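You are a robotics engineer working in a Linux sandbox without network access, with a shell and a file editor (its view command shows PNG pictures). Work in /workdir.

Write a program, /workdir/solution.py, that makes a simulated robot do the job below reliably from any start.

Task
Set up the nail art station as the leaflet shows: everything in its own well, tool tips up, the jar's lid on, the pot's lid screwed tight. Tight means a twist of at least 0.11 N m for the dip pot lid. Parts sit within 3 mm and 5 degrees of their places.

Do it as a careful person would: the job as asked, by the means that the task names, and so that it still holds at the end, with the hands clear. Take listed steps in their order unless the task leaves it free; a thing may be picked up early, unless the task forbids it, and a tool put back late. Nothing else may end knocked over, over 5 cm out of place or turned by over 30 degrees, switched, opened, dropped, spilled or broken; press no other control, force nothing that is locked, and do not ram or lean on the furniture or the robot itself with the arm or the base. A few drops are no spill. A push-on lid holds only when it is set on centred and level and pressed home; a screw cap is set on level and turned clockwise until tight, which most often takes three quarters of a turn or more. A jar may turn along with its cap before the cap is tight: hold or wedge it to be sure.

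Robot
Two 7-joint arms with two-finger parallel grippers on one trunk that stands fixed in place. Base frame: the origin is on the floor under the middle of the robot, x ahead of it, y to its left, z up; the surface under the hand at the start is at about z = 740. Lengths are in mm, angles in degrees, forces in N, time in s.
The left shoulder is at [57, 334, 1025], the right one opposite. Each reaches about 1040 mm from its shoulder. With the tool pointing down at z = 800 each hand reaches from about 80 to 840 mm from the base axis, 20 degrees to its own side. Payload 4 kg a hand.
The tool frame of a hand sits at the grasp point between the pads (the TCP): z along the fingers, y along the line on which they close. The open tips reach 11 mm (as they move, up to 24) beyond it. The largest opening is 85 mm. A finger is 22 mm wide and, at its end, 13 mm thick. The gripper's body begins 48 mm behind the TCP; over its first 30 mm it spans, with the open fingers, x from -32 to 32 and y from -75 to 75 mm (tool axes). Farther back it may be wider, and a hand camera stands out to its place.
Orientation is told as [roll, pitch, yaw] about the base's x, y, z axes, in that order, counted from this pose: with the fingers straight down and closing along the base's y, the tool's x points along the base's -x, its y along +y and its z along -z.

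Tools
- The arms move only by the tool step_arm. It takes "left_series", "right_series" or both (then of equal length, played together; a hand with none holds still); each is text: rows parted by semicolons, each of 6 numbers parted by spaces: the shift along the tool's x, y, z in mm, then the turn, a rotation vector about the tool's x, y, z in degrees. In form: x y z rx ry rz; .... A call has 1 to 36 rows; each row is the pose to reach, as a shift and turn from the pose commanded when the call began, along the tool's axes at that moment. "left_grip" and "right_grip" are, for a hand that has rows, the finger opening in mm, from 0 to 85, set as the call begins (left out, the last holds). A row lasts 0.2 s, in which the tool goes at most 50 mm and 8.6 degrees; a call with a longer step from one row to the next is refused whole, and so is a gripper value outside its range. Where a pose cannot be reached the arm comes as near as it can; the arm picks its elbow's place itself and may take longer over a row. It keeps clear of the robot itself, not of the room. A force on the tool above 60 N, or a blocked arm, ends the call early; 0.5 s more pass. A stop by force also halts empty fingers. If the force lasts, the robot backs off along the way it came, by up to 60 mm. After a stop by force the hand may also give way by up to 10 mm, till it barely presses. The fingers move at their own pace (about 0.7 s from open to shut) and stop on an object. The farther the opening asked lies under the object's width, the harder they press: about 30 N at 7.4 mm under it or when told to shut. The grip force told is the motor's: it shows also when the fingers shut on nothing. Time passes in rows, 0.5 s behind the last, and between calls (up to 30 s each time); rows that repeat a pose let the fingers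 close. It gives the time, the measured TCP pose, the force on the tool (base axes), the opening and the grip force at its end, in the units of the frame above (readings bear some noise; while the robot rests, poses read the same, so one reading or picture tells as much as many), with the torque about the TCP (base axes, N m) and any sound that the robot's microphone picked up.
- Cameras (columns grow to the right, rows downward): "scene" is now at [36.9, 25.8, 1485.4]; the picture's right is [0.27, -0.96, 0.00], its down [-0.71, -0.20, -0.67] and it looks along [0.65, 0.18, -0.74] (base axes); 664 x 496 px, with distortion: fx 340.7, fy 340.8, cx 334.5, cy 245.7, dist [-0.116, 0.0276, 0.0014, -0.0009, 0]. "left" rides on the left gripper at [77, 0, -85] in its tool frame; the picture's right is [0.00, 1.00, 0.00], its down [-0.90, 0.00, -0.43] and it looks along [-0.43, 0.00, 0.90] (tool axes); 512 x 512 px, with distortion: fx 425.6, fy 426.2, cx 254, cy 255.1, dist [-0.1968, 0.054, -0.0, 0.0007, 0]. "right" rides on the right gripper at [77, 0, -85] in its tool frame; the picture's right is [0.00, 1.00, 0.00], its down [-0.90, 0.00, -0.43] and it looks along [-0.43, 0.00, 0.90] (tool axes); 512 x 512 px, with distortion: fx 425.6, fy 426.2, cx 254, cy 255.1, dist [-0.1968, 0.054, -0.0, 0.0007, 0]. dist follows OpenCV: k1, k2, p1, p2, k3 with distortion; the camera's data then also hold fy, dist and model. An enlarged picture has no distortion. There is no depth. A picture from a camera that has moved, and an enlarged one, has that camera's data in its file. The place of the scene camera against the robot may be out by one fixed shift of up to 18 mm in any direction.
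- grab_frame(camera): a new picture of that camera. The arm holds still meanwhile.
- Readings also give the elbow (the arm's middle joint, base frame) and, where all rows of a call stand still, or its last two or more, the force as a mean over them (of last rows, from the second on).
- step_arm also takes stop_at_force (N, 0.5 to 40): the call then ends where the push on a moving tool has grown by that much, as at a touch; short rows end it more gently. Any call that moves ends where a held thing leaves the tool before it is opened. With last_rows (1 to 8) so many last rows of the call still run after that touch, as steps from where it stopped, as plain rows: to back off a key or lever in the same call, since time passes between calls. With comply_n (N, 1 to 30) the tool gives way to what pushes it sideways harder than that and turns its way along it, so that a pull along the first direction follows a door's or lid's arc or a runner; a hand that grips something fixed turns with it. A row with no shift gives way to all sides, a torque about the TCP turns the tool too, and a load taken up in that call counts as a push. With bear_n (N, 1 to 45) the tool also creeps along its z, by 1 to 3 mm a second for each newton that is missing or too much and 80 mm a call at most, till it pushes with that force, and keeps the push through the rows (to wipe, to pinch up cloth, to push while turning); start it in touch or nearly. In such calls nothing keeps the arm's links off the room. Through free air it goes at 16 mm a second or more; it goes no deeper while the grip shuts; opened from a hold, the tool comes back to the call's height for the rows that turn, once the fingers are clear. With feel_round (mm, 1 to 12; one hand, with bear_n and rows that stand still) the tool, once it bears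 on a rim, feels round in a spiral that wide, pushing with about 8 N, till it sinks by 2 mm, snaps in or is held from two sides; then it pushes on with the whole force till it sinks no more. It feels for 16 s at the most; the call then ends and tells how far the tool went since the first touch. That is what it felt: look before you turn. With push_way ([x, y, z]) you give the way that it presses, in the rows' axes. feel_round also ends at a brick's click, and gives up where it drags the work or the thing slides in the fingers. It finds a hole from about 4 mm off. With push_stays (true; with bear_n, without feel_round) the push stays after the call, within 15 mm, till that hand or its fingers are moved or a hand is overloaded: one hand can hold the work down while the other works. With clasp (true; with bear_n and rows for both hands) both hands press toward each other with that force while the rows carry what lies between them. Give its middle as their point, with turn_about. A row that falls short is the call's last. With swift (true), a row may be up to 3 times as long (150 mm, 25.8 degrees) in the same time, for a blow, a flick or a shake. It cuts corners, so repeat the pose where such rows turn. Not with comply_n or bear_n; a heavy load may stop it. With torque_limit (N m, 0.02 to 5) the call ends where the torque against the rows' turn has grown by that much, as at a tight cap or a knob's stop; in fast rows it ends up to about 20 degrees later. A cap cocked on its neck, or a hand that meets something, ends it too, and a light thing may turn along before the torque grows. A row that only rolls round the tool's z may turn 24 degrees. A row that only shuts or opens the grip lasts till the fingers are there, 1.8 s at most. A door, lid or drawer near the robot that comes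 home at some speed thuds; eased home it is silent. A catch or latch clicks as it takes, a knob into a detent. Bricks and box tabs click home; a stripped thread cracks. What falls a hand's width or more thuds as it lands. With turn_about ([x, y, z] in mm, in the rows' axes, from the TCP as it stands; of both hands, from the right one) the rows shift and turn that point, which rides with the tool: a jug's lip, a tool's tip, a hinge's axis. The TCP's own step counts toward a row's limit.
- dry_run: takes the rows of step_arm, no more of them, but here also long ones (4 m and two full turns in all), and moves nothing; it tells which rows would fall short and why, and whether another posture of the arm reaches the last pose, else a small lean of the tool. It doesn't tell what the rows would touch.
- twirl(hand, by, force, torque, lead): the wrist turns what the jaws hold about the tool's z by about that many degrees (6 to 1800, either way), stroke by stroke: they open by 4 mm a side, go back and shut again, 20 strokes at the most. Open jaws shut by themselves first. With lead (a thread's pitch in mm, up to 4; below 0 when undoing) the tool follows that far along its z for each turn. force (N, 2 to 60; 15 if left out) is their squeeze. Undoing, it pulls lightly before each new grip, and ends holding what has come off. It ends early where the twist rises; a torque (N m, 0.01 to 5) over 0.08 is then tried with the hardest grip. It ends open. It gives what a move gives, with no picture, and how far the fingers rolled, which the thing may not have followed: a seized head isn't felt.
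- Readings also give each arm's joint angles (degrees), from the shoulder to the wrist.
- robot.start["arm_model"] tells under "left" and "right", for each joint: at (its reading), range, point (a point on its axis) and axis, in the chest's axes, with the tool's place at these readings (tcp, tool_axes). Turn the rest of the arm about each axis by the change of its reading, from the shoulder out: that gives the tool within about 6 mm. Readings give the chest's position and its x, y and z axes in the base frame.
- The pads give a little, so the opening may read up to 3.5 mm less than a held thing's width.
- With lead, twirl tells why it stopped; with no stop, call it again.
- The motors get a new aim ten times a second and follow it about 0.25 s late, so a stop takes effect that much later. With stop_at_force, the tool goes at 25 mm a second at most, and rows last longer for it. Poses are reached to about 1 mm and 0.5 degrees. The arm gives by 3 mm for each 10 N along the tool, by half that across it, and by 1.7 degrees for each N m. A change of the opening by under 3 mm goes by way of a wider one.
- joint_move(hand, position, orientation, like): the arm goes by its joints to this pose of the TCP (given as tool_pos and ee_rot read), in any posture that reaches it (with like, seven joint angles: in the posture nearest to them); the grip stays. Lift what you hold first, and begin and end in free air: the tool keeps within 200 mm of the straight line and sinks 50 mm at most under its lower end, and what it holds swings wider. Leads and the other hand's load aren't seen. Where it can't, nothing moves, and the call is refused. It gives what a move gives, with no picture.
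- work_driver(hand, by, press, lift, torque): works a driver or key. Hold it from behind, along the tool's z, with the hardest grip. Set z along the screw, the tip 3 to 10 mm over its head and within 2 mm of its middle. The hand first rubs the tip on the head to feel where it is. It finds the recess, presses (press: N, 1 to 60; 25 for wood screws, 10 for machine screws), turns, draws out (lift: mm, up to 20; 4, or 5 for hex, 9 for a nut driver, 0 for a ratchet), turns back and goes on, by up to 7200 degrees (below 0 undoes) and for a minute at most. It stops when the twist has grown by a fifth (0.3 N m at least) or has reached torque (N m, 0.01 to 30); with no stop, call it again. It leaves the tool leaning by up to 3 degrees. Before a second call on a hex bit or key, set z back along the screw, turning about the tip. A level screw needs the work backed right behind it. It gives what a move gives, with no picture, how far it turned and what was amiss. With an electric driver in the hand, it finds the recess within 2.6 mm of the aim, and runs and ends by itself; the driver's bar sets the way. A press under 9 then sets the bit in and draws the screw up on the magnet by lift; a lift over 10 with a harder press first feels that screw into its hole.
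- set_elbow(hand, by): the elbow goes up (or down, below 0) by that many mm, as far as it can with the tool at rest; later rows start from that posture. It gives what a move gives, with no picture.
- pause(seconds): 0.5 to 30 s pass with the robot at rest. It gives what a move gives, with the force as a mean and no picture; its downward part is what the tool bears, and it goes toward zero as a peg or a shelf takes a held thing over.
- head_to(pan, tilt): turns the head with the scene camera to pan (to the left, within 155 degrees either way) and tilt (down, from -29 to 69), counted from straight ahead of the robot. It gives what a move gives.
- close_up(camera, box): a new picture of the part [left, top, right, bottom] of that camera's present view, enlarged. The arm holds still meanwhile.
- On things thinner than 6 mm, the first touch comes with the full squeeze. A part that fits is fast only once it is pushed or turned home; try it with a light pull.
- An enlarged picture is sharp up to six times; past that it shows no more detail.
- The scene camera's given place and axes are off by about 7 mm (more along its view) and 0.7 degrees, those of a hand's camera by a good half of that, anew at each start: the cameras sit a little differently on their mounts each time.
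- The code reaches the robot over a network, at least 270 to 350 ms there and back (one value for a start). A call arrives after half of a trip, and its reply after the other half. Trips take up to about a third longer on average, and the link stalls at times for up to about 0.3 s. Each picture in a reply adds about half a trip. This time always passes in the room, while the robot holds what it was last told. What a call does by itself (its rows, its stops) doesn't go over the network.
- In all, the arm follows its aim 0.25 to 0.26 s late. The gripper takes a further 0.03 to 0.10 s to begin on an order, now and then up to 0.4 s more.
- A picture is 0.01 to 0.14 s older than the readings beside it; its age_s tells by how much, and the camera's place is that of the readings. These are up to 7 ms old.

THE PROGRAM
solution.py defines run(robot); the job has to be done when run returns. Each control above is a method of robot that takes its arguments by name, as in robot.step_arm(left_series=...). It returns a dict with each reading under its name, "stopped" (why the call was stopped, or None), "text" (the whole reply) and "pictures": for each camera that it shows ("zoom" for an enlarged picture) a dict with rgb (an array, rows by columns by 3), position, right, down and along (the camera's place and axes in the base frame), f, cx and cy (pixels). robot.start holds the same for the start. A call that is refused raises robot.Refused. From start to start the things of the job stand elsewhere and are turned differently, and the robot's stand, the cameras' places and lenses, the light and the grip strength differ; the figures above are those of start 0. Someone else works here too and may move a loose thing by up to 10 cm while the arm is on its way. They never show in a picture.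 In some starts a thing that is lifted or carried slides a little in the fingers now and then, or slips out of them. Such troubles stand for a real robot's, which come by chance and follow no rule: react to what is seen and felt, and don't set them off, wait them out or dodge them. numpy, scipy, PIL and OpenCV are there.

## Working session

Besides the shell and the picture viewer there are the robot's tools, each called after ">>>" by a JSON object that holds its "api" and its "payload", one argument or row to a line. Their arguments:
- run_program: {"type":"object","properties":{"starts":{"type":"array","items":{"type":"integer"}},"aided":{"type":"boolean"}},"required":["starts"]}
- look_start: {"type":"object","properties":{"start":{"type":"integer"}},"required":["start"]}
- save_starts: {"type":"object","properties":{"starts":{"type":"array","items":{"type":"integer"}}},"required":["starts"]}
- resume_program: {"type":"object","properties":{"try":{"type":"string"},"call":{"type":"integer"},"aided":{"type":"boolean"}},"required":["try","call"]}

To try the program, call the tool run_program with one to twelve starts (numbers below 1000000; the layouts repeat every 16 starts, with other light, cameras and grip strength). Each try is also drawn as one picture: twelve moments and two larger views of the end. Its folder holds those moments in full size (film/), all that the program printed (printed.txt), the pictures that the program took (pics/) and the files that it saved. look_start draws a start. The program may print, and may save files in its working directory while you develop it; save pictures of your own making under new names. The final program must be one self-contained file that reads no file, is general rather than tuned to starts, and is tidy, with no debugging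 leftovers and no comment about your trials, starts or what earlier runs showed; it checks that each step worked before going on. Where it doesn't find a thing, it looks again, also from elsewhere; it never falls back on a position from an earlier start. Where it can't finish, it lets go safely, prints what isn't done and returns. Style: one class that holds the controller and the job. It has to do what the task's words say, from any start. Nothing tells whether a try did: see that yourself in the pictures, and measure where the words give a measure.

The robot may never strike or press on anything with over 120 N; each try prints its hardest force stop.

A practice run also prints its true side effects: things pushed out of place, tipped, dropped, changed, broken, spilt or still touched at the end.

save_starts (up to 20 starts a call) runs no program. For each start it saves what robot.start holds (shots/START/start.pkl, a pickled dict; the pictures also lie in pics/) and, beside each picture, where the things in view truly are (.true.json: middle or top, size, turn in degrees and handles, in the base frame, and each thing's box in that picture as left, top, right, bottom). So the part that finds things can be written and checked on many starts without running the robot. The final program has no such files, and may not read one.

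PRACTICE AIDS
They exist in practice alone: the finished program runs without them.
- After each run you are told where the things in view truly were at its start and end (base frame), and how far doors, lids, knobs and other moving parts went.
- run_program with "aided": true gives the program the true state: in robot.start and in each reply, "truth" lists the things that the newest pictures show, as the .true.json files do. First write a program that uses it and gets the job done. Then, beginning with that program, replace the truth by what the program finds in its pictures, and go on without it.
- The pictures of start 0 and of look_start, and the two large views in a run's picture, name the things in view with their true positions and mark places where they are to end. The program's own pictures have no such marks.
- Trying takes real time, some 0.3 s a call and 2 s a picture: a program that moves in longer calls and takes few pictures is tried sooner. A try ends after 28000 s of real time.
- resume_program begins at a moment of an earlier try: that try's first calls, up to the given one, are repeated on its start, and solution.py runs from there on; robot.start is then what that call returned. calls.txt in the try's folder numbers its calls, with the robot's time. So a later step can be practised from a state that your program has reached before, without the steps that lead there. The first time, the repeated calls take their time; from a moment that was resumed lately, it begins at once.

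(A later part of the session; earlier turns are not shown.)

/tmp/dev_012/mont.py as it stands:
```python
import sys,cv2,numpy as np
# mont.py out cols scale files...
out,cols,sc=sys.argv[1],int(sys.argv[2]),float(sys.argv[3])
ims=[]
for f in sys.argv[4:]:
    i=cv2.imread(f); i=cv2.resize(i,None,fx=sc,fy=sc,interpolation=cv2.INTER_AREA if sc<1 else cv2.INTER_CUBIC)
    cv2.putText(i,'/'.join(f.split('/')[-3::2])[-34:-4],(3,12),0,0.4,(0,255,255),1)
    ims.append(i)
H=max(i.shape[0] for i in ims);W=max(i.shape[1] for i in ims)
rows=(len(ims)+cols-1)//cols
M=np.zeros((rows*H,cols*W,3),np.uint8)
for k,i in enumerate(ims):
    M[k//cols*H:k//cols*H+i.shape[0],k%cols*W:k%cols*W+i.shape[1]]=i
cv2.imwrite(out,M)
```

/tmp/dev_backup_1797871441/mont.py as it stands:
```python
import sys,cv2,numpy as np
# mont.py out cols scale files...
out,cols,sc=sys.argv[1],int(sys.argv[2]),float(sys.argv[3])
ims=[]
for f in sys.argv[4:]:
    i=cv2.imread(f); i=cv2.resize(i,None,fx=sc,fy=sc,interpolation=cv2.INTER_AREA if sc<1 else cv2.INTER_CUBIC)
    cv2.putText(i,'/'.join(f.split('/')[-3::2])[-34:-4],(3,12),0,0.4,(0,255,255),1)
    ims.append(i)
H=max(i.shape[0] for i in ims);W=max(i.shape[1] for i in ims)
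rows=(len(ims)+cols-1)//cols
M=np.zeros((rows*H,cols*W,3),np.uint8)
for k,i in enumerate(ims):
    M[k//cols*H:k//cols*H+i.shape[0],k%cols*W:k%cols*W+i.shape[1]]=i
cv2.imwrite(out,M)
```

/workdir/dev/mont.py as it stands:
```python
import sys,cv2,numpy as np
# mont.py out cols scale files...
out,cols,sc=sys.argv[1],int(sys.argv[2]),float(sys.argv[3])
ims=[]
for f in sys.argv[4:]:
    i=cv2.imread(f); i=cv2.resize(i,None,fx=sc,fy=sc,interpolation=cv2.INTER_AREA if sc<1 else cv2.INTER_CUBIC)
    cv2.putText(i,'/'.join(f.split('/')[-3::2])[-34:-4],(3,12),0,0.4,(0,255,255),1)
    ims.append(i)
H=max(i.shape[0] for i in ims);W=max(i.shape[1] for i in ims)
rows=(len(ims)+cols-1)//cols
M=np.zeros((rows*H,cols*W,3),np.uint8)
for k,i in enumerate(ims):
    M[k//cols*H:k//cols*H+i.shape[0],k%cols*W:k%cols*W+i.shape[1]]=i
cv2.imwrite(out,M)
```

```bash
cd /workdir/dev; sed -n 289,520p p5_robot.py
```

```text
        area = (apply(self.organiser, ORGANISER.corners)[:, 0].max(), 1000, -540, 900)
        poses = stencil(views, "paper", sheet(area, 4, self.desk), (-210, 210, 0, 36), (-240, 240, -24, 36),
                        keep=4, yaws=range(-120, -59, 3))
        self.leaflets = []
        for fit in sorted((refine_level(views, LEAFLET, pose, reach=12) for pose in poses), key=lambda fit: -fit.score):
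            if fit.score > 0.4 and all(abs(apply(inv(other), fit.pose[:3, 3])[0]) > 380 for other in self.leaflets):
                self.leaflets.append(fit.pose)

    def find(self, views, name, area=WORK_AREA):
        """The best fit of a part in this area: a tool on the rest or the desk, anything else upright."""
        model, blockers = self.models[name], self.blockers(name)
        if name in TOOLS:
            fits = [fit for height in ((14, 0) if self.rest is not None else (14,))
                    for fit in find_lying(views, model, area, self.desk + height, blockers)]
            for fit in fits if self.rest is not None else ():
                x, y, z = apply(inv(self.rest) @ fit.pose, model.solids[0].middle)
                fit.score -= 0.1 * ((abs(x) < 45 and abs(y) < 70) != (z > 11))      # it neither floats nor sinks
        else:
            fits = find_upright(views, model, area, self.desk, blockers)
            if name in self.last_seen:
                fits += [fit for fit in find_upright(views, model, area, self.desk + TOP, blockers)
                         if sunk(self.organiser, fit.pose[None, :3, 3]) > -30]
        if name in self.last_seen and (name not in LIDS or LIDS[name][0] in self.places):
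            fits.append(refine_level(views, model, self.target(name), blockers))
        fit = best_of(fit for fit in fits if self.vacant(name, fit.pose))
        return polish(views, model, fit.pose, blockers, reach=2.5) if fit.score > 0.2 else fit

    def find_parts(self, views):
        """Finds the parts that are not yet in place: those of telling colours, and then the pale ones."""
        self.places = {name: pose for name, pose in self.places.items() if name in self.seated}
        telling, pale = ("jar", "pot", "pot lid", "amber", "jade", "cocoa", *TOOLS), ("ivory", "saucer", "jar lid")
        for group in (*zip(telling), pale):
            fits = {name: self.find(views, name) for name in group if name not in self.seated}
            for name, fit in sorted(fits.items(), key=lambda pair: -pair[1].score):
                if fit.score and not self.vacant(name, fit.pose):
                    fit = self.find(views, name)
                if fit.score > SEEN - 0.05 and not any(other == name and norm((pose - fit.pose)[:3, 3]) < 10
                                                       for other, pose in self.mirages):
                    self.places[name] = fit.pose

    def resurvey(self):
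        """New pictures from the head; the organiser is followed if they show it elsewhere."""
        views = self.survey()
        fit = refine_level(views, ORGANISER, self.organiser, self.blockers("organiser"))
        if fit.support < 0.5:
            self.follow(self.seek_organiser(views))
        return views

    def seek(self, name):
        """Looks for a part with a hand where it was last seen, then with the head, then with a hand all over."""
        home = self.rest if name in TOOLS and self.rest is not None else self.organiser
        near = apply(self.last_seen.get(name, home), self.models[name].solids[0].middle)[:2]
        if name in self.last_seen and self.search_round(name, near):
            return
        self.find_parts(self.resurvey())
        spots = sheet(np.array(WORK_AREA) + [140, -90, 170, -100], 200, 0).reshape(-1, 3)[:, :2]
        spots = [home[:2, 3], *sorted(spots, key=lambda spot: norm(spot - near))]
        spots = self.unsearched.setdefault(name, iter(spots))
        if name not in self.places and not any(self.search_round(name, spot) for spot in islice(spots, 3)):
            raise Setback("it was not found")

    def search_round(self, name, spot):
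        """Looks at a spot from three sides for a part in any attitude; tells whether it is there."""
        hand, model, blockers = "left" if spot[1] > 0 else "right", self.models[name], self.blockers(name)
        stations = ((-100, 270, 130), (100, 270, 130), (0, 290, 90), (180, 290, 110), (50, 300, 60), (180, 300, 0))
        views = list(islice(self.views_round(hand, np.r_[spot, self.desk + 25], stations), 3))
        if len(views) < 2:
            return False
        fit = self.find(views, name, around(spot, 140))
        fit.score += 0.08       # a thing at rest is most often level
        for cloud in patches(views, model, around(spot, 140), self.desk, blockers):
            if fit.score < SEEN + 0.3:
                fits = find_anyhow(views, model, cloud, self.organiser, blockers)
                fit = best_of([fit, *(other for other in fits if self.vacant(name, other.pose))])
        if fit.score < SEEN + 0.08:
            return False
        pose = right_way_up(views, model, fit, blockers).pose
        if tilt_of(pose) < 5:
            pose = polish(views, model, levelled(pose), blockers, reach=3, rise=2).pose
        self.places[name] = pose
        return True

    def views_round(self, hand, point, stations):
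        """Pictures of a point from those stations (azimuth, height, distance out) that a hand can reach."""
        for azimuth, height, out in stations:
            pose = self.vantage(hand, point, bearing(point - self.shoulders[hand]) + SIDES[hand] * azimuth, height, out)
            if pose is not None:
                self.reach_out(hand, pose, grip=85)
                yield self.look(hand)

    def vantage(self, hand, point, azimuth, height, out):
        """A pose from which a hand's camera, so high and so far out to that side, sees the point."""
        eye = point + apply(turn(z=azimuth), [out, 0, height])
        points, options = self.obstacles(), []
        for lean, swing in product((0, 15, 30, -15, -30), (0, -20, 20, -45, 45, -90, 90)):
            pose = hand_pose([0, 0, 0], azimuth + 180 + swing, lean)
            pose = shift(*(eye - apply(pose, MOUNT[:3, 3]))) @ pose
            askew = angle_between(point - eye, (pose @ MOUNT @ turn(x=6))[:3, 2])
            if askew < 20 and gap(hand_bodies(85), pose, points) > 25:
                options.append((strain(self.shoulders[hand], pose) + askew, pose))
        cost, pose = min(options, key=lambda option: option[0], default=(np.inf, None))
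        return pose if cost < np.inf else None

    def sight_organiser(self, view, rise=1.0):
        """The organiser's pose in a hand camera's picture, which may have it off in height by rise."""
        blockers = self.blockers("organiser")
        last = shift(z=self.desk - self.organiser[2, 3]) @ self.organiser
        fits = [refine_level([view], ORGANISER, last, blockers, 4, rise)]
        if fits[0].support < 0.7:
            attitudes = [turn(z=bearing(last[:, 0]) + yaw) for yaw in (-3, 0, 3)]
            guesses = [pose for height in {0, *np.round([-0.1 * rise, 0.1 * rise]) * 8}
                       for pose in search(view, ORGANISER, attitudes, last[:3, 3] + grid(45, 3) + height * UP, keep=2)]
            fits += [refine_level([view], ORGANISER, pose, blockers, 10, rise) for pose in [last, *guesses]]
        fit = surest(fits)
        if fit.support < 0.5:
            raise Setback("the organiser is not where it was")
        return fit.pose

    def calibrate(self, hand):
        """Finds how a camera sits on its hand, from views of the organiser from all round."""
        middle = apply(self.organiser, [0, 0, TOP])
        towards = self.shoulders[hand] - middle
        point, sights = middle + 40 * towards * [1, 1, 0] / norm(towards), []
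        stations = ((-110, 250, 120), (-45, 300, 60), (0, 260, 30), (45, 230, 150), (110, 270, 110))
        for view in self.views_round(hand, point, stations):
            with suppress(Setback):
                fit = refine_freely([view], ORGANISER, self.sight_organiser(view, rise=10), reach=3, tilt=2)
                sights.append((self.tool(hand), inv(view.pose) @ fit.pose))
        if len(sights) < 3:
            raise Setback("the organiser cannot be seen from enough sides")
        guess = shift(*self.organiser[:2, 3], self.desk) @ turn(z=bearing(self.organiser[:, 0]))

        def placed(unknowns):
            return shift(*unknowns[6:9]) @ guess @ turn(z=unknowns[9])

        def errors(unknowns):
            return np.concatenate([vector_of(inv(placed(unknowns)) @ tool @ MOUNT @ step(unknowns[:6]) @ seen)
                                   * [1, 1, 1, 3, 3, 3] for tool, seen in sights])

        spread, unknowns = [6, 6, 8, 0.7, 0.7, 0.7, 50, 50, 0.7, 5], np.zeros(10)
        for scale in (20, 4, 1, 0.4):
            unknowns = solve(errors, 1.0, unknowns, spread, scale)
        if np.sort(abs(errors(unknowns)))[-3] > 2.5:
            raise Setback("the views of the organiser disagree")
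        self.mounts[hand], self.organiser = MOUNT @ step(unknowns[:6]), placed(unknowns)

    def get_ready(self):
        """Calibrates the cameras on the organiser, and finds what stands on the desk."""
        views = self.survey()
        seen = self.organiser = self.seek_organiser(views)
        self.ground = desk_spots(views, self.desk)
        self.find_leaflets(views)
        heights = []
        for hand in SIDES:
            self.calibrate(hand)
            heights.append(self.organiser[2, 3])
        self.desk = self.organiser[2, 3] = np.mean(heights)
        fit = refine_freely(views, ORGANISER, seen, tilt=0.3)
        if fit.support < 0.7:
            fit = surest([fit, *(refine_freely(views, ORGANISER, shift(*by) @ self.organiser, reach=8, tilt=0.3)
                                 for by in grid(36, 12))])
        correction = self.organiser @ inv(fit.pose)
        self.scene_error = correction @ self.scene_error
        for view in views:
            view.pose = correction @ view.pose
        self.find_leaflets(views)
        views = self.resurvey()
        self.find_parts(views)
        tools = [self.places[name] for name in TOOLS if name in self.places]
        if tools:
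            x, y, _ = np.mean([apply(pose, [0, 0, 55]) for pose in tools], axis=0)
            self.rest = shift(x, y, self.desk) @ turn(z=bearing(tools[0][:, 2]))
        self.ground = desk_spots(views, self.desk)
        points = self.obstacles()
        sides = ConvexHull(points[points[:, 2] < self.desk + 6, :2]).equations      # between these is desk
        self.shelf = self.ground[(self.ground[:, :2] @ sides[:, :2].T + sides[:, 2]).max(1) < -20]

    def lose(self, name, pose):
        self.places.pop(name, None)
        self.seated.discard(name)
        self.unsearched.pop(name, None)
        self.last_seen[name] = pose

    def sight(self, view, name):
        """Finds a part in a hand camera's picture, where it last was or near by; tells how far off."""
        model, last, blockers = self.models[name], self.places[name], self.blockers(name)
        if name not in TOOLS:
            fit = polish([view], model, last, blockers)
        elif tilt_of(last) < 10 and self.in_place([view], name):
            return norm((self.places[name] - last)[:3, 3])
        else:
            fit = best_of(polish([view], model, pose, blockers, rise=0.5) for pose in (last, end_over_end(model, last)))
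        fit.score = max(fit.score, fit.support - 0.2)       # from straight above, a part shows little of its colour
        for reach in (20, 140):
            if fit.score < SEEN + 0.15:
                area = around(apply(last, model.solids[0].middle), reach + 60 * (name in TOOLS))
                found = self.find([view], name, area)
                doubt = 0.15 * (fit.score > SEEN and found.score > 0 and norm((found.pose - last)[:3, 3]) > 20)
                fit = found if found.score > fit.score + doubt else fit        # it is most often where it was
        if fit.score < SEEN:
            self.lose(name, last)
            self.mirages.append((name, last))
            raise Setback("it is not where it was")
        if name not in TOOLS:       # its outline does not tell which way it faces
            by = bearing((inv(fit.pose) @ last)[:, 0])
            fit.pose = fit.pose @ turn(z=by - wrap(by, 90) * model.square)
        self.places[name] = fit.pose
        return norm((fit.pose - last)[:3, 3])

    def sight_neighbours(self, view, name):
        """Brings the places of the loose parts round a part up to date."""
        for other, pose in list(self.places.items()):
            if other == name or other in self.seated or norm((pose - self.places[name])[:2, 3]) > 200:
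                continue
            model, blockers = self.models[other], self.blockers(other)
            fit = refine_level([view], model, pose, blockers, reach=7)
            if fit.score < 0.25 and shown_share(view, model, pose, blockers) > 0.6:
                fit = self.find([view], other, around(apply(pose, model.solids[0].middle), 170))
            if fit.score > SEEN + 0.1:
                self.places[other] = fit.pose

    def read_turn(self, view, name):
        """Finds which way the saucer's dots or the open pot's labels face."""
        marked = name == "saucer" or name == "pot" and "pot lid" not in self.seated
        if marked and tilt_of(self.places[name]) < 3:
            by = (dots_turn if name == "saucer" else slit_turn)(view, self.places[name])
            if by is None:
                raise Setback("it cannot be seen which way it faces")
            self.places[name] = self.places[name] @ turn(z=by)

    def sight_load(self, hand, view):
        """Finds how a part sits in the fingers, which it may have slid in; tells by how much it has swung."""
```

```bash
cd /workdir/dev; sed -n 520,752p p5_robot.py
```

```text
        """Finds how a part sits in the fingers, which it may have slid in; tells by how much it has swung."""
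        name, inside, width = self.held[hand]
        model, tool, blockers = self.models[name], self.tool(hand), self.blockers(name)
        pads = shift(z=fingertip(width) - 10)

        def fit_from(first, spread, reach):
            return refine([view], model, lambda u: tool @ pads @ step(first + u) @ inv(pads) @ inside,
                          spread, reach, blockers)

        give = 0.3 if name in TOOLS else 3.0        # the pads clamp a tool all along their length
        fit = fit_from(np.zeros(6), [0.8, 0.5, 0.8, 0.3, max(give / 2, 0.3), 1], 2.0)
        slides = [(out, 0) for out in (0, 5, 10, 15)]
        if name not in TOOLS:
            slides += [(2, 9), (2, -9)]
        for enough in (1.0, 0.5):
            if fit.support < enough:
                slid = surest(fit_from(np.array([0, 0, out, 0, swing, 0]), [give, 0.5, 3, 0.3, give * 1.6, 1], 3.0)
                              for out, swing in slides)
                fit = slid if slid.support > fit.support + 0.12 else fit
            slides = product((0, 7, 14, 21, 28), (0,) if name in TOOLS else range(-40, 41, 10))
        if fit.support > 0.35:
            spin = foot_turn(view, fit.pose) if name in SQUARE_BOTTLES else 0.0     # closing fingers may spin one
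            self.held[hand] = name, inv(tool) @ fit.pose @ turn(z=spin), width
        return angle_between(inside[:3, 2], self.held[hand][1][:3, 2])

    # ------------------------------------------------------------------------------ planning

    def cost_of(self, hand, pose, width, points, clear=3.0):
        """How awkward and cramped a pose near the desk is, and the way up from it."""
        shoulder = self.shoulders[hand]
        cost = strain(shoulder, pose) + 0.3 * strain(shoulder, shift(z=85) @ pose)
        if cost == np.inf:
            return cost
        room = gap(hand_bodies(width), pose, points)
        return cost + 3 * max(14 - room, 0) if room > clear else np.inf

    def drawn_back(self, pose, grasp, width):
        """A grasp on a part at this pose, drawn back to keep the fingertips off what is under it, and by how much."""
        tips = apply(pose @ grasp, np.vstack([pad.corners for pad in hand_bodies(width)[:2]]))
        room = min(tips[:, 2].min() - self.desk, gap(ORGANISER.solids, self.organiser, tips))
        back = max(1.5 - room, 0) / abs((pose @ grasp)[2, 2])
        return grasp @ shift(z=-back), back

    def settings(self, hand, name, grasp, target, points, known=None):
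        """The cheapest way to set a part down with this grasp: its cost, and the part's turn."""
        known = {} if known is None else known
        options = []
        for by in range(0, 360, self.models[name].period or 15):
            pose = target @ turn(z=by) @ grasp
            key = (hand, *np.round(pose[:3].ravel(), 2))
            if key not in known:
                known[key] = self.cost_of(hand, pose, self.models[name].width + 10, points, clear=1.0)
            options.append((known[key], by))
        return min(options)

    def pickings(self, name, pose, anyhow=False):
        """The ways to pick a part up at this pose, the cheapest first; with anyhow, those that only free it."""
        model, points, ways = self.models[name], self.obstacles(name), []
        if anyhow:
            grips = list(product(range(-135, 136, 15), model.holds))
        else:
            grips = [(lean, model.holds[0] if abs(lean) > STEEP else None) for lean in range(-165, 166, 15)
                     if abs(lean) > STEEP or name not in TOOLS or tilt_of(pose) < 80]
        for yaw, (lean, hold) in product(range(0, 360, 90 if model.square else 15), grips):
            ideal, width = grasp_on(name, yaw, lean, hold), hold[1] if hold else model.width
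            slant, roll = 180 - tilt_of(pose @ ideal), abs((pose @ ideal)[2, 1])
            if slant > 52 or roll > (0.72 if model.square or anyhow else 0.14) or (hold and abs(lean) < 45):
                continue
            grasp, back = self.drawn_back(pose, ideal, width)
            goal = pose @ grasp
            for hand in SIDES:
                if back > 6.5 or strain(self.shoulders[hand], lookout(goal)) == np.inf:
                    continue
                cost, more = min((self.cost_of(hand, goal, width + more, points, more / 7) + extra, more)
                                 for more, extra in ((20, 0), (8, 30), (5, 60)))
                change = vector_of(inv(self.tool(hand)) @ goal)
                cost += slant * (2 if hold else 1) + back + norm(change[3:]) / 40 + norm(change[:3]) / 150
                cost += 40 * sum(norm(vector_of(inv(snag) @ goal)) < 12 for snag in self.snags)
                passed = bool(hold) and not anyhow
                if passed:
                    cost += strain(self.shoulders[hand], self.meeting(hand, inv(grasp)))
                if cost < np.inf:
                    ways.append(SimpleNamespace(hand=hand, lean=lean, ideal=ideal, grasp=grasp, back=back, cost=cost,
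                                                width=width, opening=width + more, passed=passed, direct=False))
        return sorted(ways, key=lambda way: way.cost)

    def plan(self, name, pose, slack=45.0):
        """The best way to take a part from this pose to its place without setting it down, or None.

        Picking it up that way may cost more than the easiest way by slack.
        """
        if name not in TOOLS and tilt_of(pose) > 3:
            return None
        target, points, known, best = self.target(name), self.obstacles(name), {}, None
        ways = self.pickings(name, pose)
        for way in [way for way in ways if way.cost < ways[0].cost + slack]:
            if best and way.cost > best.cost:
                break
            if way.passed:
                way.cost += self.settings(OTHER[way.hand], name, grasp_on(name, 0), target, points, known)[0]
            elif name in LIDS and (way.lean or way.back):
                continue
            else:
                way.cost += self.settings(way.hand, name, way.grasp, target, points, known)[0]
            if way.cost < (best.cost if best else np.inf):
                best, way.direct = way, True
        return best

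    def choose(self, name):
        """How to pick a part up: for its place if that can be done, and else to set it down somewhere better."""
        pose = self.places[name]
        slack = np.inf if name in self.relayed else 45.0
        way = self.plan(name, pose, slack)
        ways = [way] if way else self.pickings(name, pose) or self.pickings(name, pose, anyhow=True)
        if not ways:
            self.lose(name, pose)
            self.mirages.append((name, pose))
            raise Setback("no hand can get hold of it")
        return ways[0]

    def free_spots(self, name, upright):
        """Spots with room for a part, well apart, and the roomiest near the middle first.

        An upright part may also stand on the flat stretch of the organiser round the tools' holes.
        """
        model, levels, points, rated = self.models[name], [self.shelf], self.obstacles(), []
        needed = max(model.radius + 18, 0 if upright else model.height / 2 + 12)
        if upright:
            levels.append(apply(self.organiser, [(60, 40, TOP), (100, 40, TOP)]))
        for spots in levels:
            above = points[points[:, 2] > spots[:, 2].max(initial=0) + 2]
            room = cKDTree(above[:, :2]).query(spots[:, :2])[0] - needed
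            rated += [(4 * min(spare, 30) - norm(spot[:2] - [440, 0]), spot)
                      for spot, spare in zip(spots, room) if spare > 0]
        chosen = []
        for _, spot in sorted(rated, key=lambda pair: -pair[0]):
            if len(chosen) < 40 and all(norm(spot - other) > 25 for other in chosen):
                chosen.append(spot)
        return chosen

    def restings(self, hand):
        """Poses on the desk in which a hand can leave what it holds: upright if it may, and a tool on its side."""
        name, inside, width = self.held[hand]
        model, points = self.models[name], self.obstacles()
        tilts = {lean: tilt_of(hand_pose([0, 0, 0], 0, lean) @ inside) for lean in range(-70, STEEP + 6)}
        for wanted in (90,) if name in TOOLS else (0, 90, 180) if model.height > 40 else (0, 180):
            lean = min(tilts, key=lambda lean: abs(tilts[lean] - wanted))
            if abs(tilts[lean] - wanted) > (25 if name in TOOLS else 6):
                continue
            for spot in self.free_spots(name, wanted == 0):
                options = []
                for yaw in range(0, 360, 30):
                    pose = hand_pose([0, 0, 0], yaw, lean) @ inside
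                    pose = levelled(pose) if abs(tilts[lean] - wanted) < 6 else pose
                    x, y, _ = apply(pose, [0, 0, model.height / 2])
                    pose = shift(*(spot - [x, y, apply(pose, model.corners)[:, 2].min()])) @ pose
                    options.append((self.cost_of(hand, pose @ inv(inside), width + 20, points, clear=1.0), pose))
                options.sort(key=lambda option: option[0])
                yield from (pose for cost, pose in options[:3 if model.square or wanted else 1] if cost < 70)

    # ------------------------------------------------------------------------------ handling

    def pick(self, name):
        """Finds a part, grips it, and tells how."""
        if name not in self.places:
            self.seek(name)
        model, way = self.models[name], self.choose(name)
        self.snags.append(self.places[name] @ way.grasp)
        self.reach_out(way.hand, lookout(self.snags[-1]), way.opening)
        view = self.look(way.hand)
        self.sight(view, name)
        self.sight_neighbours(view, name)
        self.read_turn(view, name)
        self.snags.pop()
        way = self.choose(name)
        hand, goal = way.hand, self.places[name] @ way.grasp
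        self.snags.append(goal)
        clear = shift(z=apply(inv(way.grasp), model.corners)[:, 2].min() - fingertip(way.width) - 14)
        self.reach_out(hand, lookout(goal), way.opening)
        self.settle(hand, goal @ clear, within=2.0)
        if self.sight(self.look(hand), name) > 5:
            raise Setback("it was moved")
        goal = self.places[name] @ self.drawn_back(self.places[name], way.ideal, way.width)[0]
        self.settle(hand, goal @ clear, within=1.5)
        pose = self.places[name]
        self.lose(name, pose)       # if the grip fails, it has to be looked for anew
        if self.feel(hand, goal, force=5, pace=5) and norm((self.tool(hand) - goal)[:3, 3]) > 2.5:
            raise Setback("the fingers met something on their way")
        fit = refine_level([self.look(hand)], model, pose, self.blockers(name), reach=2.5)
        if fit.support < 0.35:
            raise Setback("it is not between the fingers")
        self.close(hand, name, fit.pose, way.width)
        self.snags.pop()
        return way

    def close(self, hand, name, pose, width):
        """Shuts the fingers on a part at this pose; they centre it between them."""
        self.grip(hand, 0)
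        if not -4.5 < self.width(hand) - width < 3:
            raise Setback("the fingers did not close on it properly")
        inside = inv(self.tool(hand)) @ pose
        gripped = apply(inside, [0, 0, apply(inv(inside), [0, 0, fingertip(width) - 8])[2]])
        aligned = turn(*np.degrees(np.cross(inside[:3, 2], inside[:3, 2] * [1, 0, 1])))
        inside = shift(*gripped * [1, 0, 1]) @ aligned @ shift(*-gripped) @ inside
        self.held[hand] = name, inside, self.width(hand)
        self.places.pop(name, None)

    def release(self, hand):
        """Opens the fingers as far as there is room, and draws them back."""
        self.places[self.held[hand][0]] = self.load(hand)
        name, _, width = self.held.pop(hand)
        points = self.obstacles(name)
        more = next((by for by in (24, 17) if gap(hand_bodies(width + by), self.tool(hand), points) > 4), 10)
        self.grip(hand, width + more)
        self.withdraw(hand)

    def withdraw(self, hand):
        self.move(hand, lookout(self.tool(hand)), pace=25)

    def set_down(self, hand, pose):
        """Sets a held part down on the desk."""
        self.reach_out(hand, shift(z=25) @ pose @ inv(self.held[hand][1]))
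        self.sight_load(hand, self.look(hand))
        goal = pose @ inv(self.held[hand][1])
        self.settle(hand, shift(z=20) @ goal, within=3.0)
        touched = (self.feel(hand, shift(z=5) @ goal, force=3, pace=5)
                   or self.feel(hand, shift(z=-12) @ goal, force=2.5, pace=1))
        if not touched and self.held[hand][0] not in TOOLS:     # a tool swings in the fingers before it bears
            self.shelf = self.shelf[norm(self.shelf - pose[:3, 3], axis=1) > 80]
            raise Setback("there is nothing under it")
        self.release(hand)

    def put_aside(self, hand):
```

```bash
cd /workdir; ls runs/043_start152 runs/043_start152/pics runs/043_start152/film; cat runs/043_start152/calls.txt | head -72 | tr '\n' ';'; uniq -c runs/043_start152/printed.txt
```

```text
runs/043_start152:
calls.txt
film
film.png
pics
printed.txt
solution.py

runs/043_start152/film:
00_0s.png
01_25s.png
02_39s.png
03_63s.png
04_75s.png
05_128s.png
06_144s.png
07_173s.png
08_199s.png
09_239s.png
10_266s.png
11_308s.png

runs/043_start152/pics:
000_left.json
000_left.png
000_right.json
000_right.png
000_scene.json
000_scene.png
006_zoom.json
006_zoom.png
007_zoom.json
007_zoom.png
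008_zoom.json
008_zoom.png
011_left.json
011_left.png
014_left.json
014_left.png
016_left.json
016_left.png
019_left.json
019_left.png
021_left.json
021_left.png
026_right.json
026_right.png
029_right.json
029_right.png
032_right.json
032_right.png
035_right.json
035_right.png
038_right.json
038_right.png
042_zoom.json
042_zoom.png
043_zoom.json
043_zoom.png
044_zoom.json
044_zoom.png
047_left.json
047_left.png
050_left.json
050_left.png
055_left.json
055_left.png
059_left.json
059_left.png
061_left.json
061_left.png
067_left.json
067_left.png
076_left.json
076_left.png
078_left.json
078_left.png
082_left.json
082_left.png
084_left.json
084_left.png
088_left.json
088_left.png
099_left.json
099_left.png
101_left.json
101_left.png
106_left.json
106_left.png
108_left.json
108_left.png
112_left.json
112_left.png
120_left.json
120_left.png
124_right.json
124_right.png
127_right.json
127_right.png
129_right.json
129_right.png
134_right.json
134_right.png
146_right.json
146_right.png
1 6.2 s step_arm;2 12.7 s step_arm;3 14.1 s head_to;4 14.4 s close_up;5 15.1 s close_up;6 15.8 s close_up;7 24.5 s step_arm;8 24.9 s grab_frame;9 31.5 s step_arm;10 31.8 s grab_frame;11 34.6 s step_arm;12 34.9 s grab_frame;13 38.4 s step_arm;14 38.8 s grab_frame;15 42.5 s step_arm;16 42.8 s grab_frame;17 49.8 s step_arm;18 55.6 s step_arm;19 55.9 s grab_frame;20 62.7 s step_arm;21 63.0 s grab_frame;22 68.4 s step_arm;23 68.7 s grab_frame;24 74.7 s step_arm;25 75.0 s grab_frame;26 81.3 s step_arm;27 81.6 s grab_frame;28 91.0 s step_arm;29 92.4 s head_to;30 92.7 s close_up;31 93.3 s close_up;32 93.9 s close_up;33 128.0 s step_arm;34 128.3 s grab_frame;35 131.2 s step_arm;36 132.8 s step_arm;37 133.2 s grab_frame;38 135.8 s step_arm;39 137.6 s step_arm;40 140.6 s step_arm;41 140.9 s grab_frame;42 143.5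 s step_arm;43 145.2 s step_arm;44 145.5 s grab_frame;45 148.8 s step_arm;46 149.2 s grab_frame;47 151.5 s step_arm;48 159.6 s step_arm;49 160.6 s step_arm;50 161.0 s grab_frame;51 162.9 s step_arm;52 165.0 s step_arm;53 167.8 s step_arm;54 168.8 s step_arm;55 173.2 s step_arm;56 174.4 s step_arm;57 176.1 s step_arm;58 176.4 s grab_frame;59 180.8 s step_arm;60 181.2 s grab_frame;61 183.6 s step_arm;62 185.1 s step_arm;63 185.4 s grab_frame;64 189.0 s step_arm;65 189.3 s grab_frame;66 191.6 s step_arm;67 198.4 s step_arm;68 198.7 s grab_frame;69 200.6 s step_arm;70 202.6 s step_arm;71 203.7 s step_arm;72 204.8 s step_arm;      1 Could not put away (jar) - it was moved
      1 Could not put away (pot lid) - the pot was not seen
      7 Could not put away (pot) - 'pot'
      8 Could not put away (saucer) - 'pot'
      8 Could not put away (cocoa) - 'pot'
      8 Could not put away (jade) - 'pot'
      8 Could not put away (ivory) - 'pot'
      8 Could not put away (amber) - 'pot'
      8 Could not put away (flat brush) - 'pot'
      8 Could not put away (striping brush) - 'pot'
      8 Could not put away (marbling tool) - 'pot'
      8 Could not inspect - 'pot'
      3 Could not park (left) - 'pot'
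      3 Could not park (right) - 'pot'
      1 Not done: pot, pot lid, saucer, cocoa, jade, ivory, amber, flat brush, striping brush, marbling tool.
```

View /workdir/runs/043_start152/film.png

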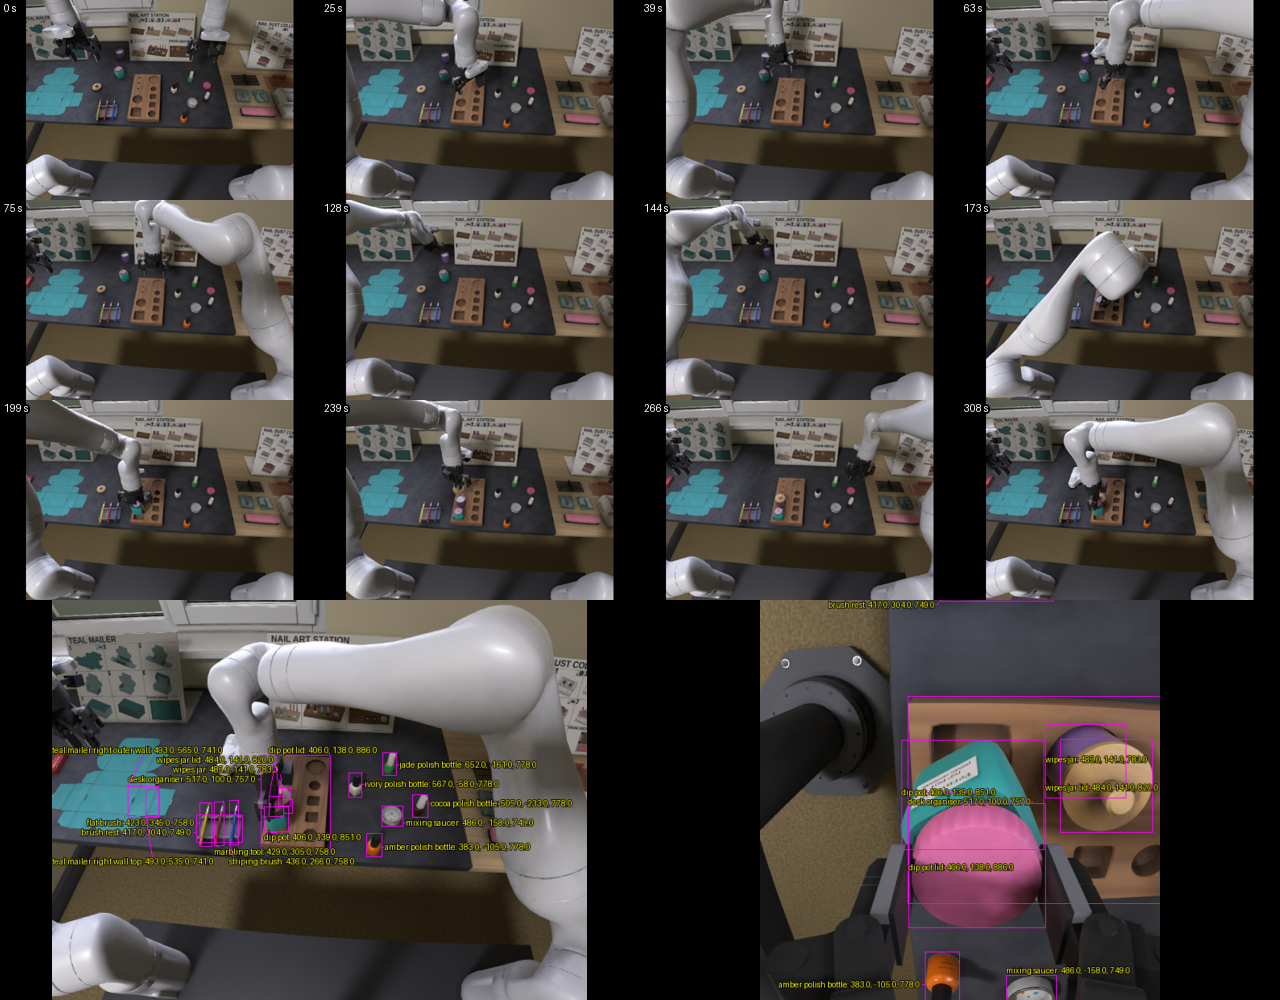

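```bash
cd /workdir/runs/043_start152/pics; python3 /workdir/dev/mont.py /tmp/m152.png 4 0.8 101_left.png 106_left.png 108_left.png 112_left.png 120_left.png 124_right.png 127_right.png 129_right.png 134_right.png 146_right.png; ls -la /tmp/m152.png
```

```text
-rw-r--r-- 1 agent agent 1781450 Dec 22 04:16 /tmp/m152.png
```

View /tmp/m152.png

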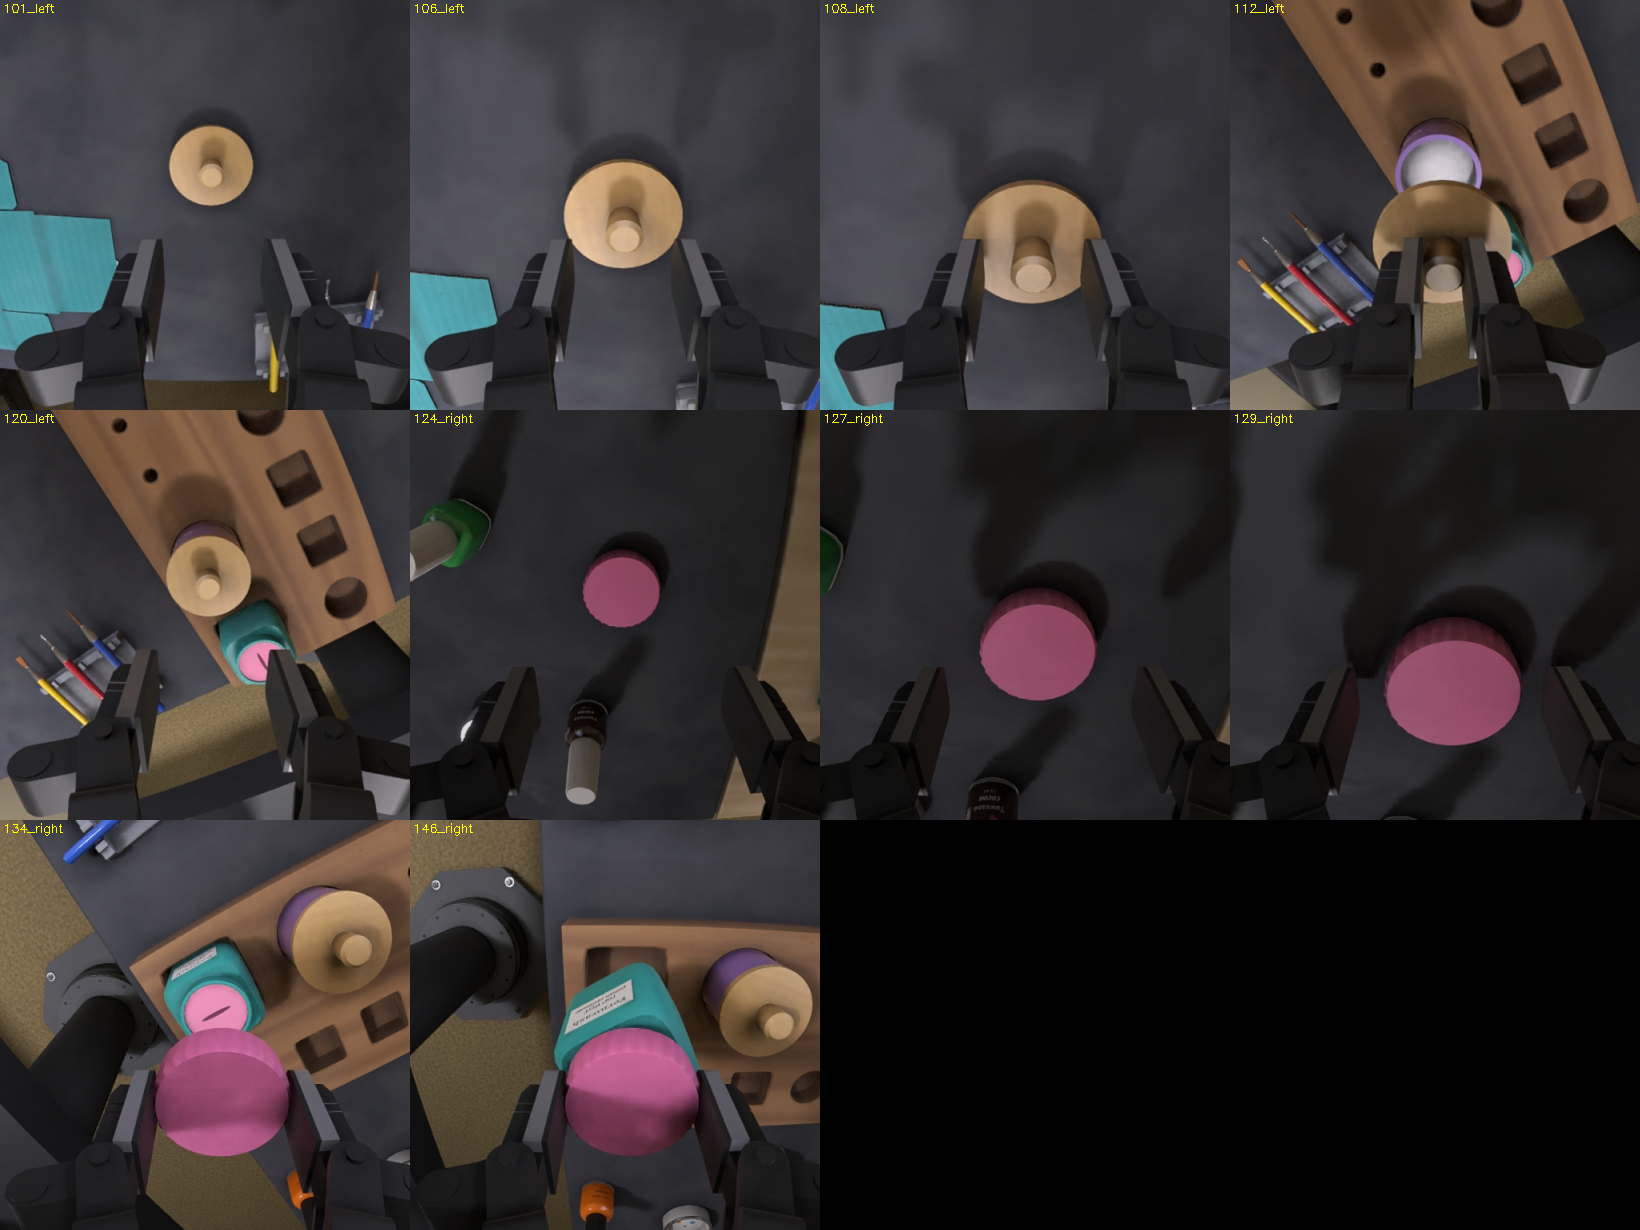

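```bash
cd /workdir/dev; cat tail.py; cat build.sh
```

```text
# ---- development only
import time, pickle, traceback, os
NAMES={'wipes jar':'jar','dip pot':'pot','wipes jar lid':'jar lid','dip pot lid':'pot lid','mixing saucer':'saucer','cocoa polish bottle':'cocoa','jade polish bottle':'jade','ivory polish bottle':'ivory','amber polish bottle':'amber','flat brush':'flat brush','striping brush':'striping brush','marbling tool':'marbling tool','desk organiser':'organiser'}
def _f(v):
    if isinstance(v,np.ndarray) and v.shape==(4,4): return str(np.round(v[:3,3],1).tolist())+'@%.1f'%bearing(v[:,0] if v[2,2]>.7 else v[:,2])+('' if v[2,2]>.9999 else '/%.1f'%np.degrees(np.arccos(np.clip(v[2,2],-1,1))))
    if isinstance(v,np.ndarray): return str(np.round(v,1).tolist())
    if isinstance(v,(float,np.floating)): return '%.2f'%v
    return str(v)
class Spy:
    def __init__(s,robot): s._r=robot; s.start=robot.start; s.Refused=robot.Refused; s.n=0; s.truth={}; s.on=None
    def __getattr__(s,k):
        f=getattr(s._r,k)
        def g(**a):
            s.n+=1; r=f(**a)
            for t in r.get('truth') or []:
                if t['name'] in NAMES: s.truth[NAMES[t['name']]]=t
            if s.on: s.on(k,a,r)
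            return r
        return g
class Dev(Station):
    limit=8
    def __init__(s,robot):
        s.out=open('trace.txt','w'); s.t0=time.time(); s.snaps=[]
        super().__init__(Spy(robot)); s.robot.on=s.on; s.moves=[]
    def on(s,k,a,r):
        if k in('grab_frame','close_up'): return
        h=a.get('hand') or ('left' if 'left_series' in a else 'right')
        o={x:y for x,y in a.items() if 'series' not in x}
        n=len(a.get(h+'_series','').split(';'))
        s.moves.append((s.robot.n,k,h,a,{x:y for x,y in r.items() if x not in('truth','pictures')}))
        s.out.write('   . %d t%.0f %s %s n%d %s -> %s %s w%.1f F%s M%s j%s %s\n'%(s.robot.n,r.get('t',0),k[:4],h[0],n,o or '',r[h+'_tool_pos'],r[h+'_ee_rot'],r[h+'_width'],r[h+'_contact_force'],r[h+'_moment'],np.round(r[h+'_joint angles']).astype(int).tolist(),(r.get('stopped') or '')[:110]))
        if k=='twirl': s.note('twirl',r.get('fingers rolled'),r['stopped'])
        for x in r:
            if 'sound' in x or 'heard' in x: s.note('SOUND',x,r[x])
    def note(s,*w,**k):
        s.out.write('%d t%.0f r%.0f '%(s.robot.n,s.readings.get('t',0),time.time()-s.t0)+' '.join([_f(x) for x in w]+['%s=%s'%(a,_f(b)) for a,b in k.items()])+'\n'); s.out.flush()
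        if w and w[0]=='SETBACK':
            s.sb=getattr(s,'sb',0)+1
            if s.sb<5 and 'dropped' not in w: print(s.robot.n,*[x[:70] for x in w[1:-1]])
            if s.sb>s.limit: raise RuntimeError('too many')
    def err(s,name,pose):
        t=s.robot.truth.get(name)
        if not t or pose is None: return ''
        m=ORGANISER if name=='organiser' else PARTS[name]
        return 'err'+_f(apply(pose,[0,0,t['size'][2]/2])-t['centre'])+' true@%s/%s'%(t['yaw'],t['tilt'])
    def snap(s,views):
        s.snaps.append(dict(n=s.robot.n,views=[dict(pose=v.pose,blockers=[(b.corners,p,m) for b,p,m in v.blockers]) for v in views],state=pickle.dumps({k:v for k,v in vars(s).items() if k in('readings','mounts','scene_error','desk','organiser','leaflets','rest','ground','places','held','models','seated','mirages','last_seen')}),truth=dict(s.robot.truth)))
    def look(s,hand):
        v=super().look(hand); s.snap([v]); return v
    def look_closely(s,*a):
        v=super().look_closely(*a); s.snap([v]); return v
    def check(s,hand,name):
        super().check(hand,name)
        if name=='flat brush': s.note('spin',s.askew(name,s.places[name]),'true',wrap(s.robot.truth.get(name,{'yaw':np.nan})['yaw']-bearing(s.organiser[:,0]),180))
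    def survey(s):
        v=super().survey(); s.snap(v); return v
    def calibrate(s,hand):
        super().calibrate(hand); s.note('mount',hand,vector_of(inv(MOUNT)@s.mounts[hand]),s.organiser,s.err('organiser',s.organiser))
    def find_leaflets(s,v):
        super().find_leaflets(v); s.note('leaflets',*s.leaflets)
    def find(s,views,name,*a,**k):
        f=super().find(views,name,*a,**k); s.note('find',name,f.score,f.support,f.pose,s.err(name,f.pose)); return f
    def search_round(s,name,spot):
        r=super().search_round(name,spot); p=s.places.get(name); s.note('round',name,spot,r,p,s.err(name,p) or [s.robot.truth.get(name,{}).get(k) for k in('centre','tilt')]); return r
    def attempt(s,action,*a):
        try:
            s.recover(); action(*a); return True
        except (Setback, ArithmeticError, LookupError, ValueError) as e:
            s.note('SETBACK',*a,str(e) if isinstance(e,Setback) else 'BUG '+repr(e),'@'+'<'.join(f.name for f in traceback.extract_tb(e.__traceback__)[:0:-1])); return False
    def lower(s,hand,*a):
        h=super().lower(hand,*a); s.note('lower',s.held[hand][0],h,(s.load(hand)-a[0])[:2,3]); return h
    def in_place(s,views,name):
        r=super().in_place(views,name); p=s.places[name]; s.note('in place',name,r,refine_level(views,s.models[name],p,s.blockers(name),reach=2).support,(p-s.target(name))[:2,3],s.askew(name,p),s.err(name,p)); return r
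    def close(s,hand,name,*a):
        super().close(hand,name,*a); s.note('closed',name,s.width(hand),s.err(name,s.load(hand)))
    def sight(s,views,name):
        d=super().sight(views,name); s.note('sight',name,d,s.places[name],s.err(name,s.places[name])); return d
    def sight_load(s,hand,view):
        a=s.held[hand][1]; r=super().sight_load(hand,view); n=s.held[hand][0]
        s.note('load',n,vector_of(s.held[hand][1])[:3]-a[:3,3],vector_of(s.held[hand][1]@inv(a))[3:],s.err(n,s.load(hand))); return r
    def choose(s,name):
        w=super().choose(name); s.note('choose',name,w.hand,attitude_of(s.places[name]@w.grasp),cost=w.cost,lean=w.lean,back=w.back,more=w.opening-w.width,direct=w.direct); return w
    def follow(s,o):
        s.note('organiser',vector_of(inv(s.organiser)@o)); super().follow(o)
def run(robot):
    d=Dev(robot)
    try: d.run()
    except Exception: print(traceback.format_exc()[-300:] if 'too many' not in traceback.format_exc() else 'too many')
    d.out.close(); pickle.dump(d.snaps,open('snaps.pkl','wb')); pickle.dump(d.moves,open('moves.pkl','wb'))
#!/bin/bash
cd /workdir
cat dev/p1_model.py dev/p2_parts.py dev/p3_vision.py dev/p4_hand.py dev/p5_robot.py > solution.py
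[ "$1" = final ] || cat dev/tail.py >> solution.py
[ -n "$1" -a "$1" != final ] && cat "$1" >> solution.py
python3 -c "import ast;ast.parse(open('/workdir/solution.py').read())"
```

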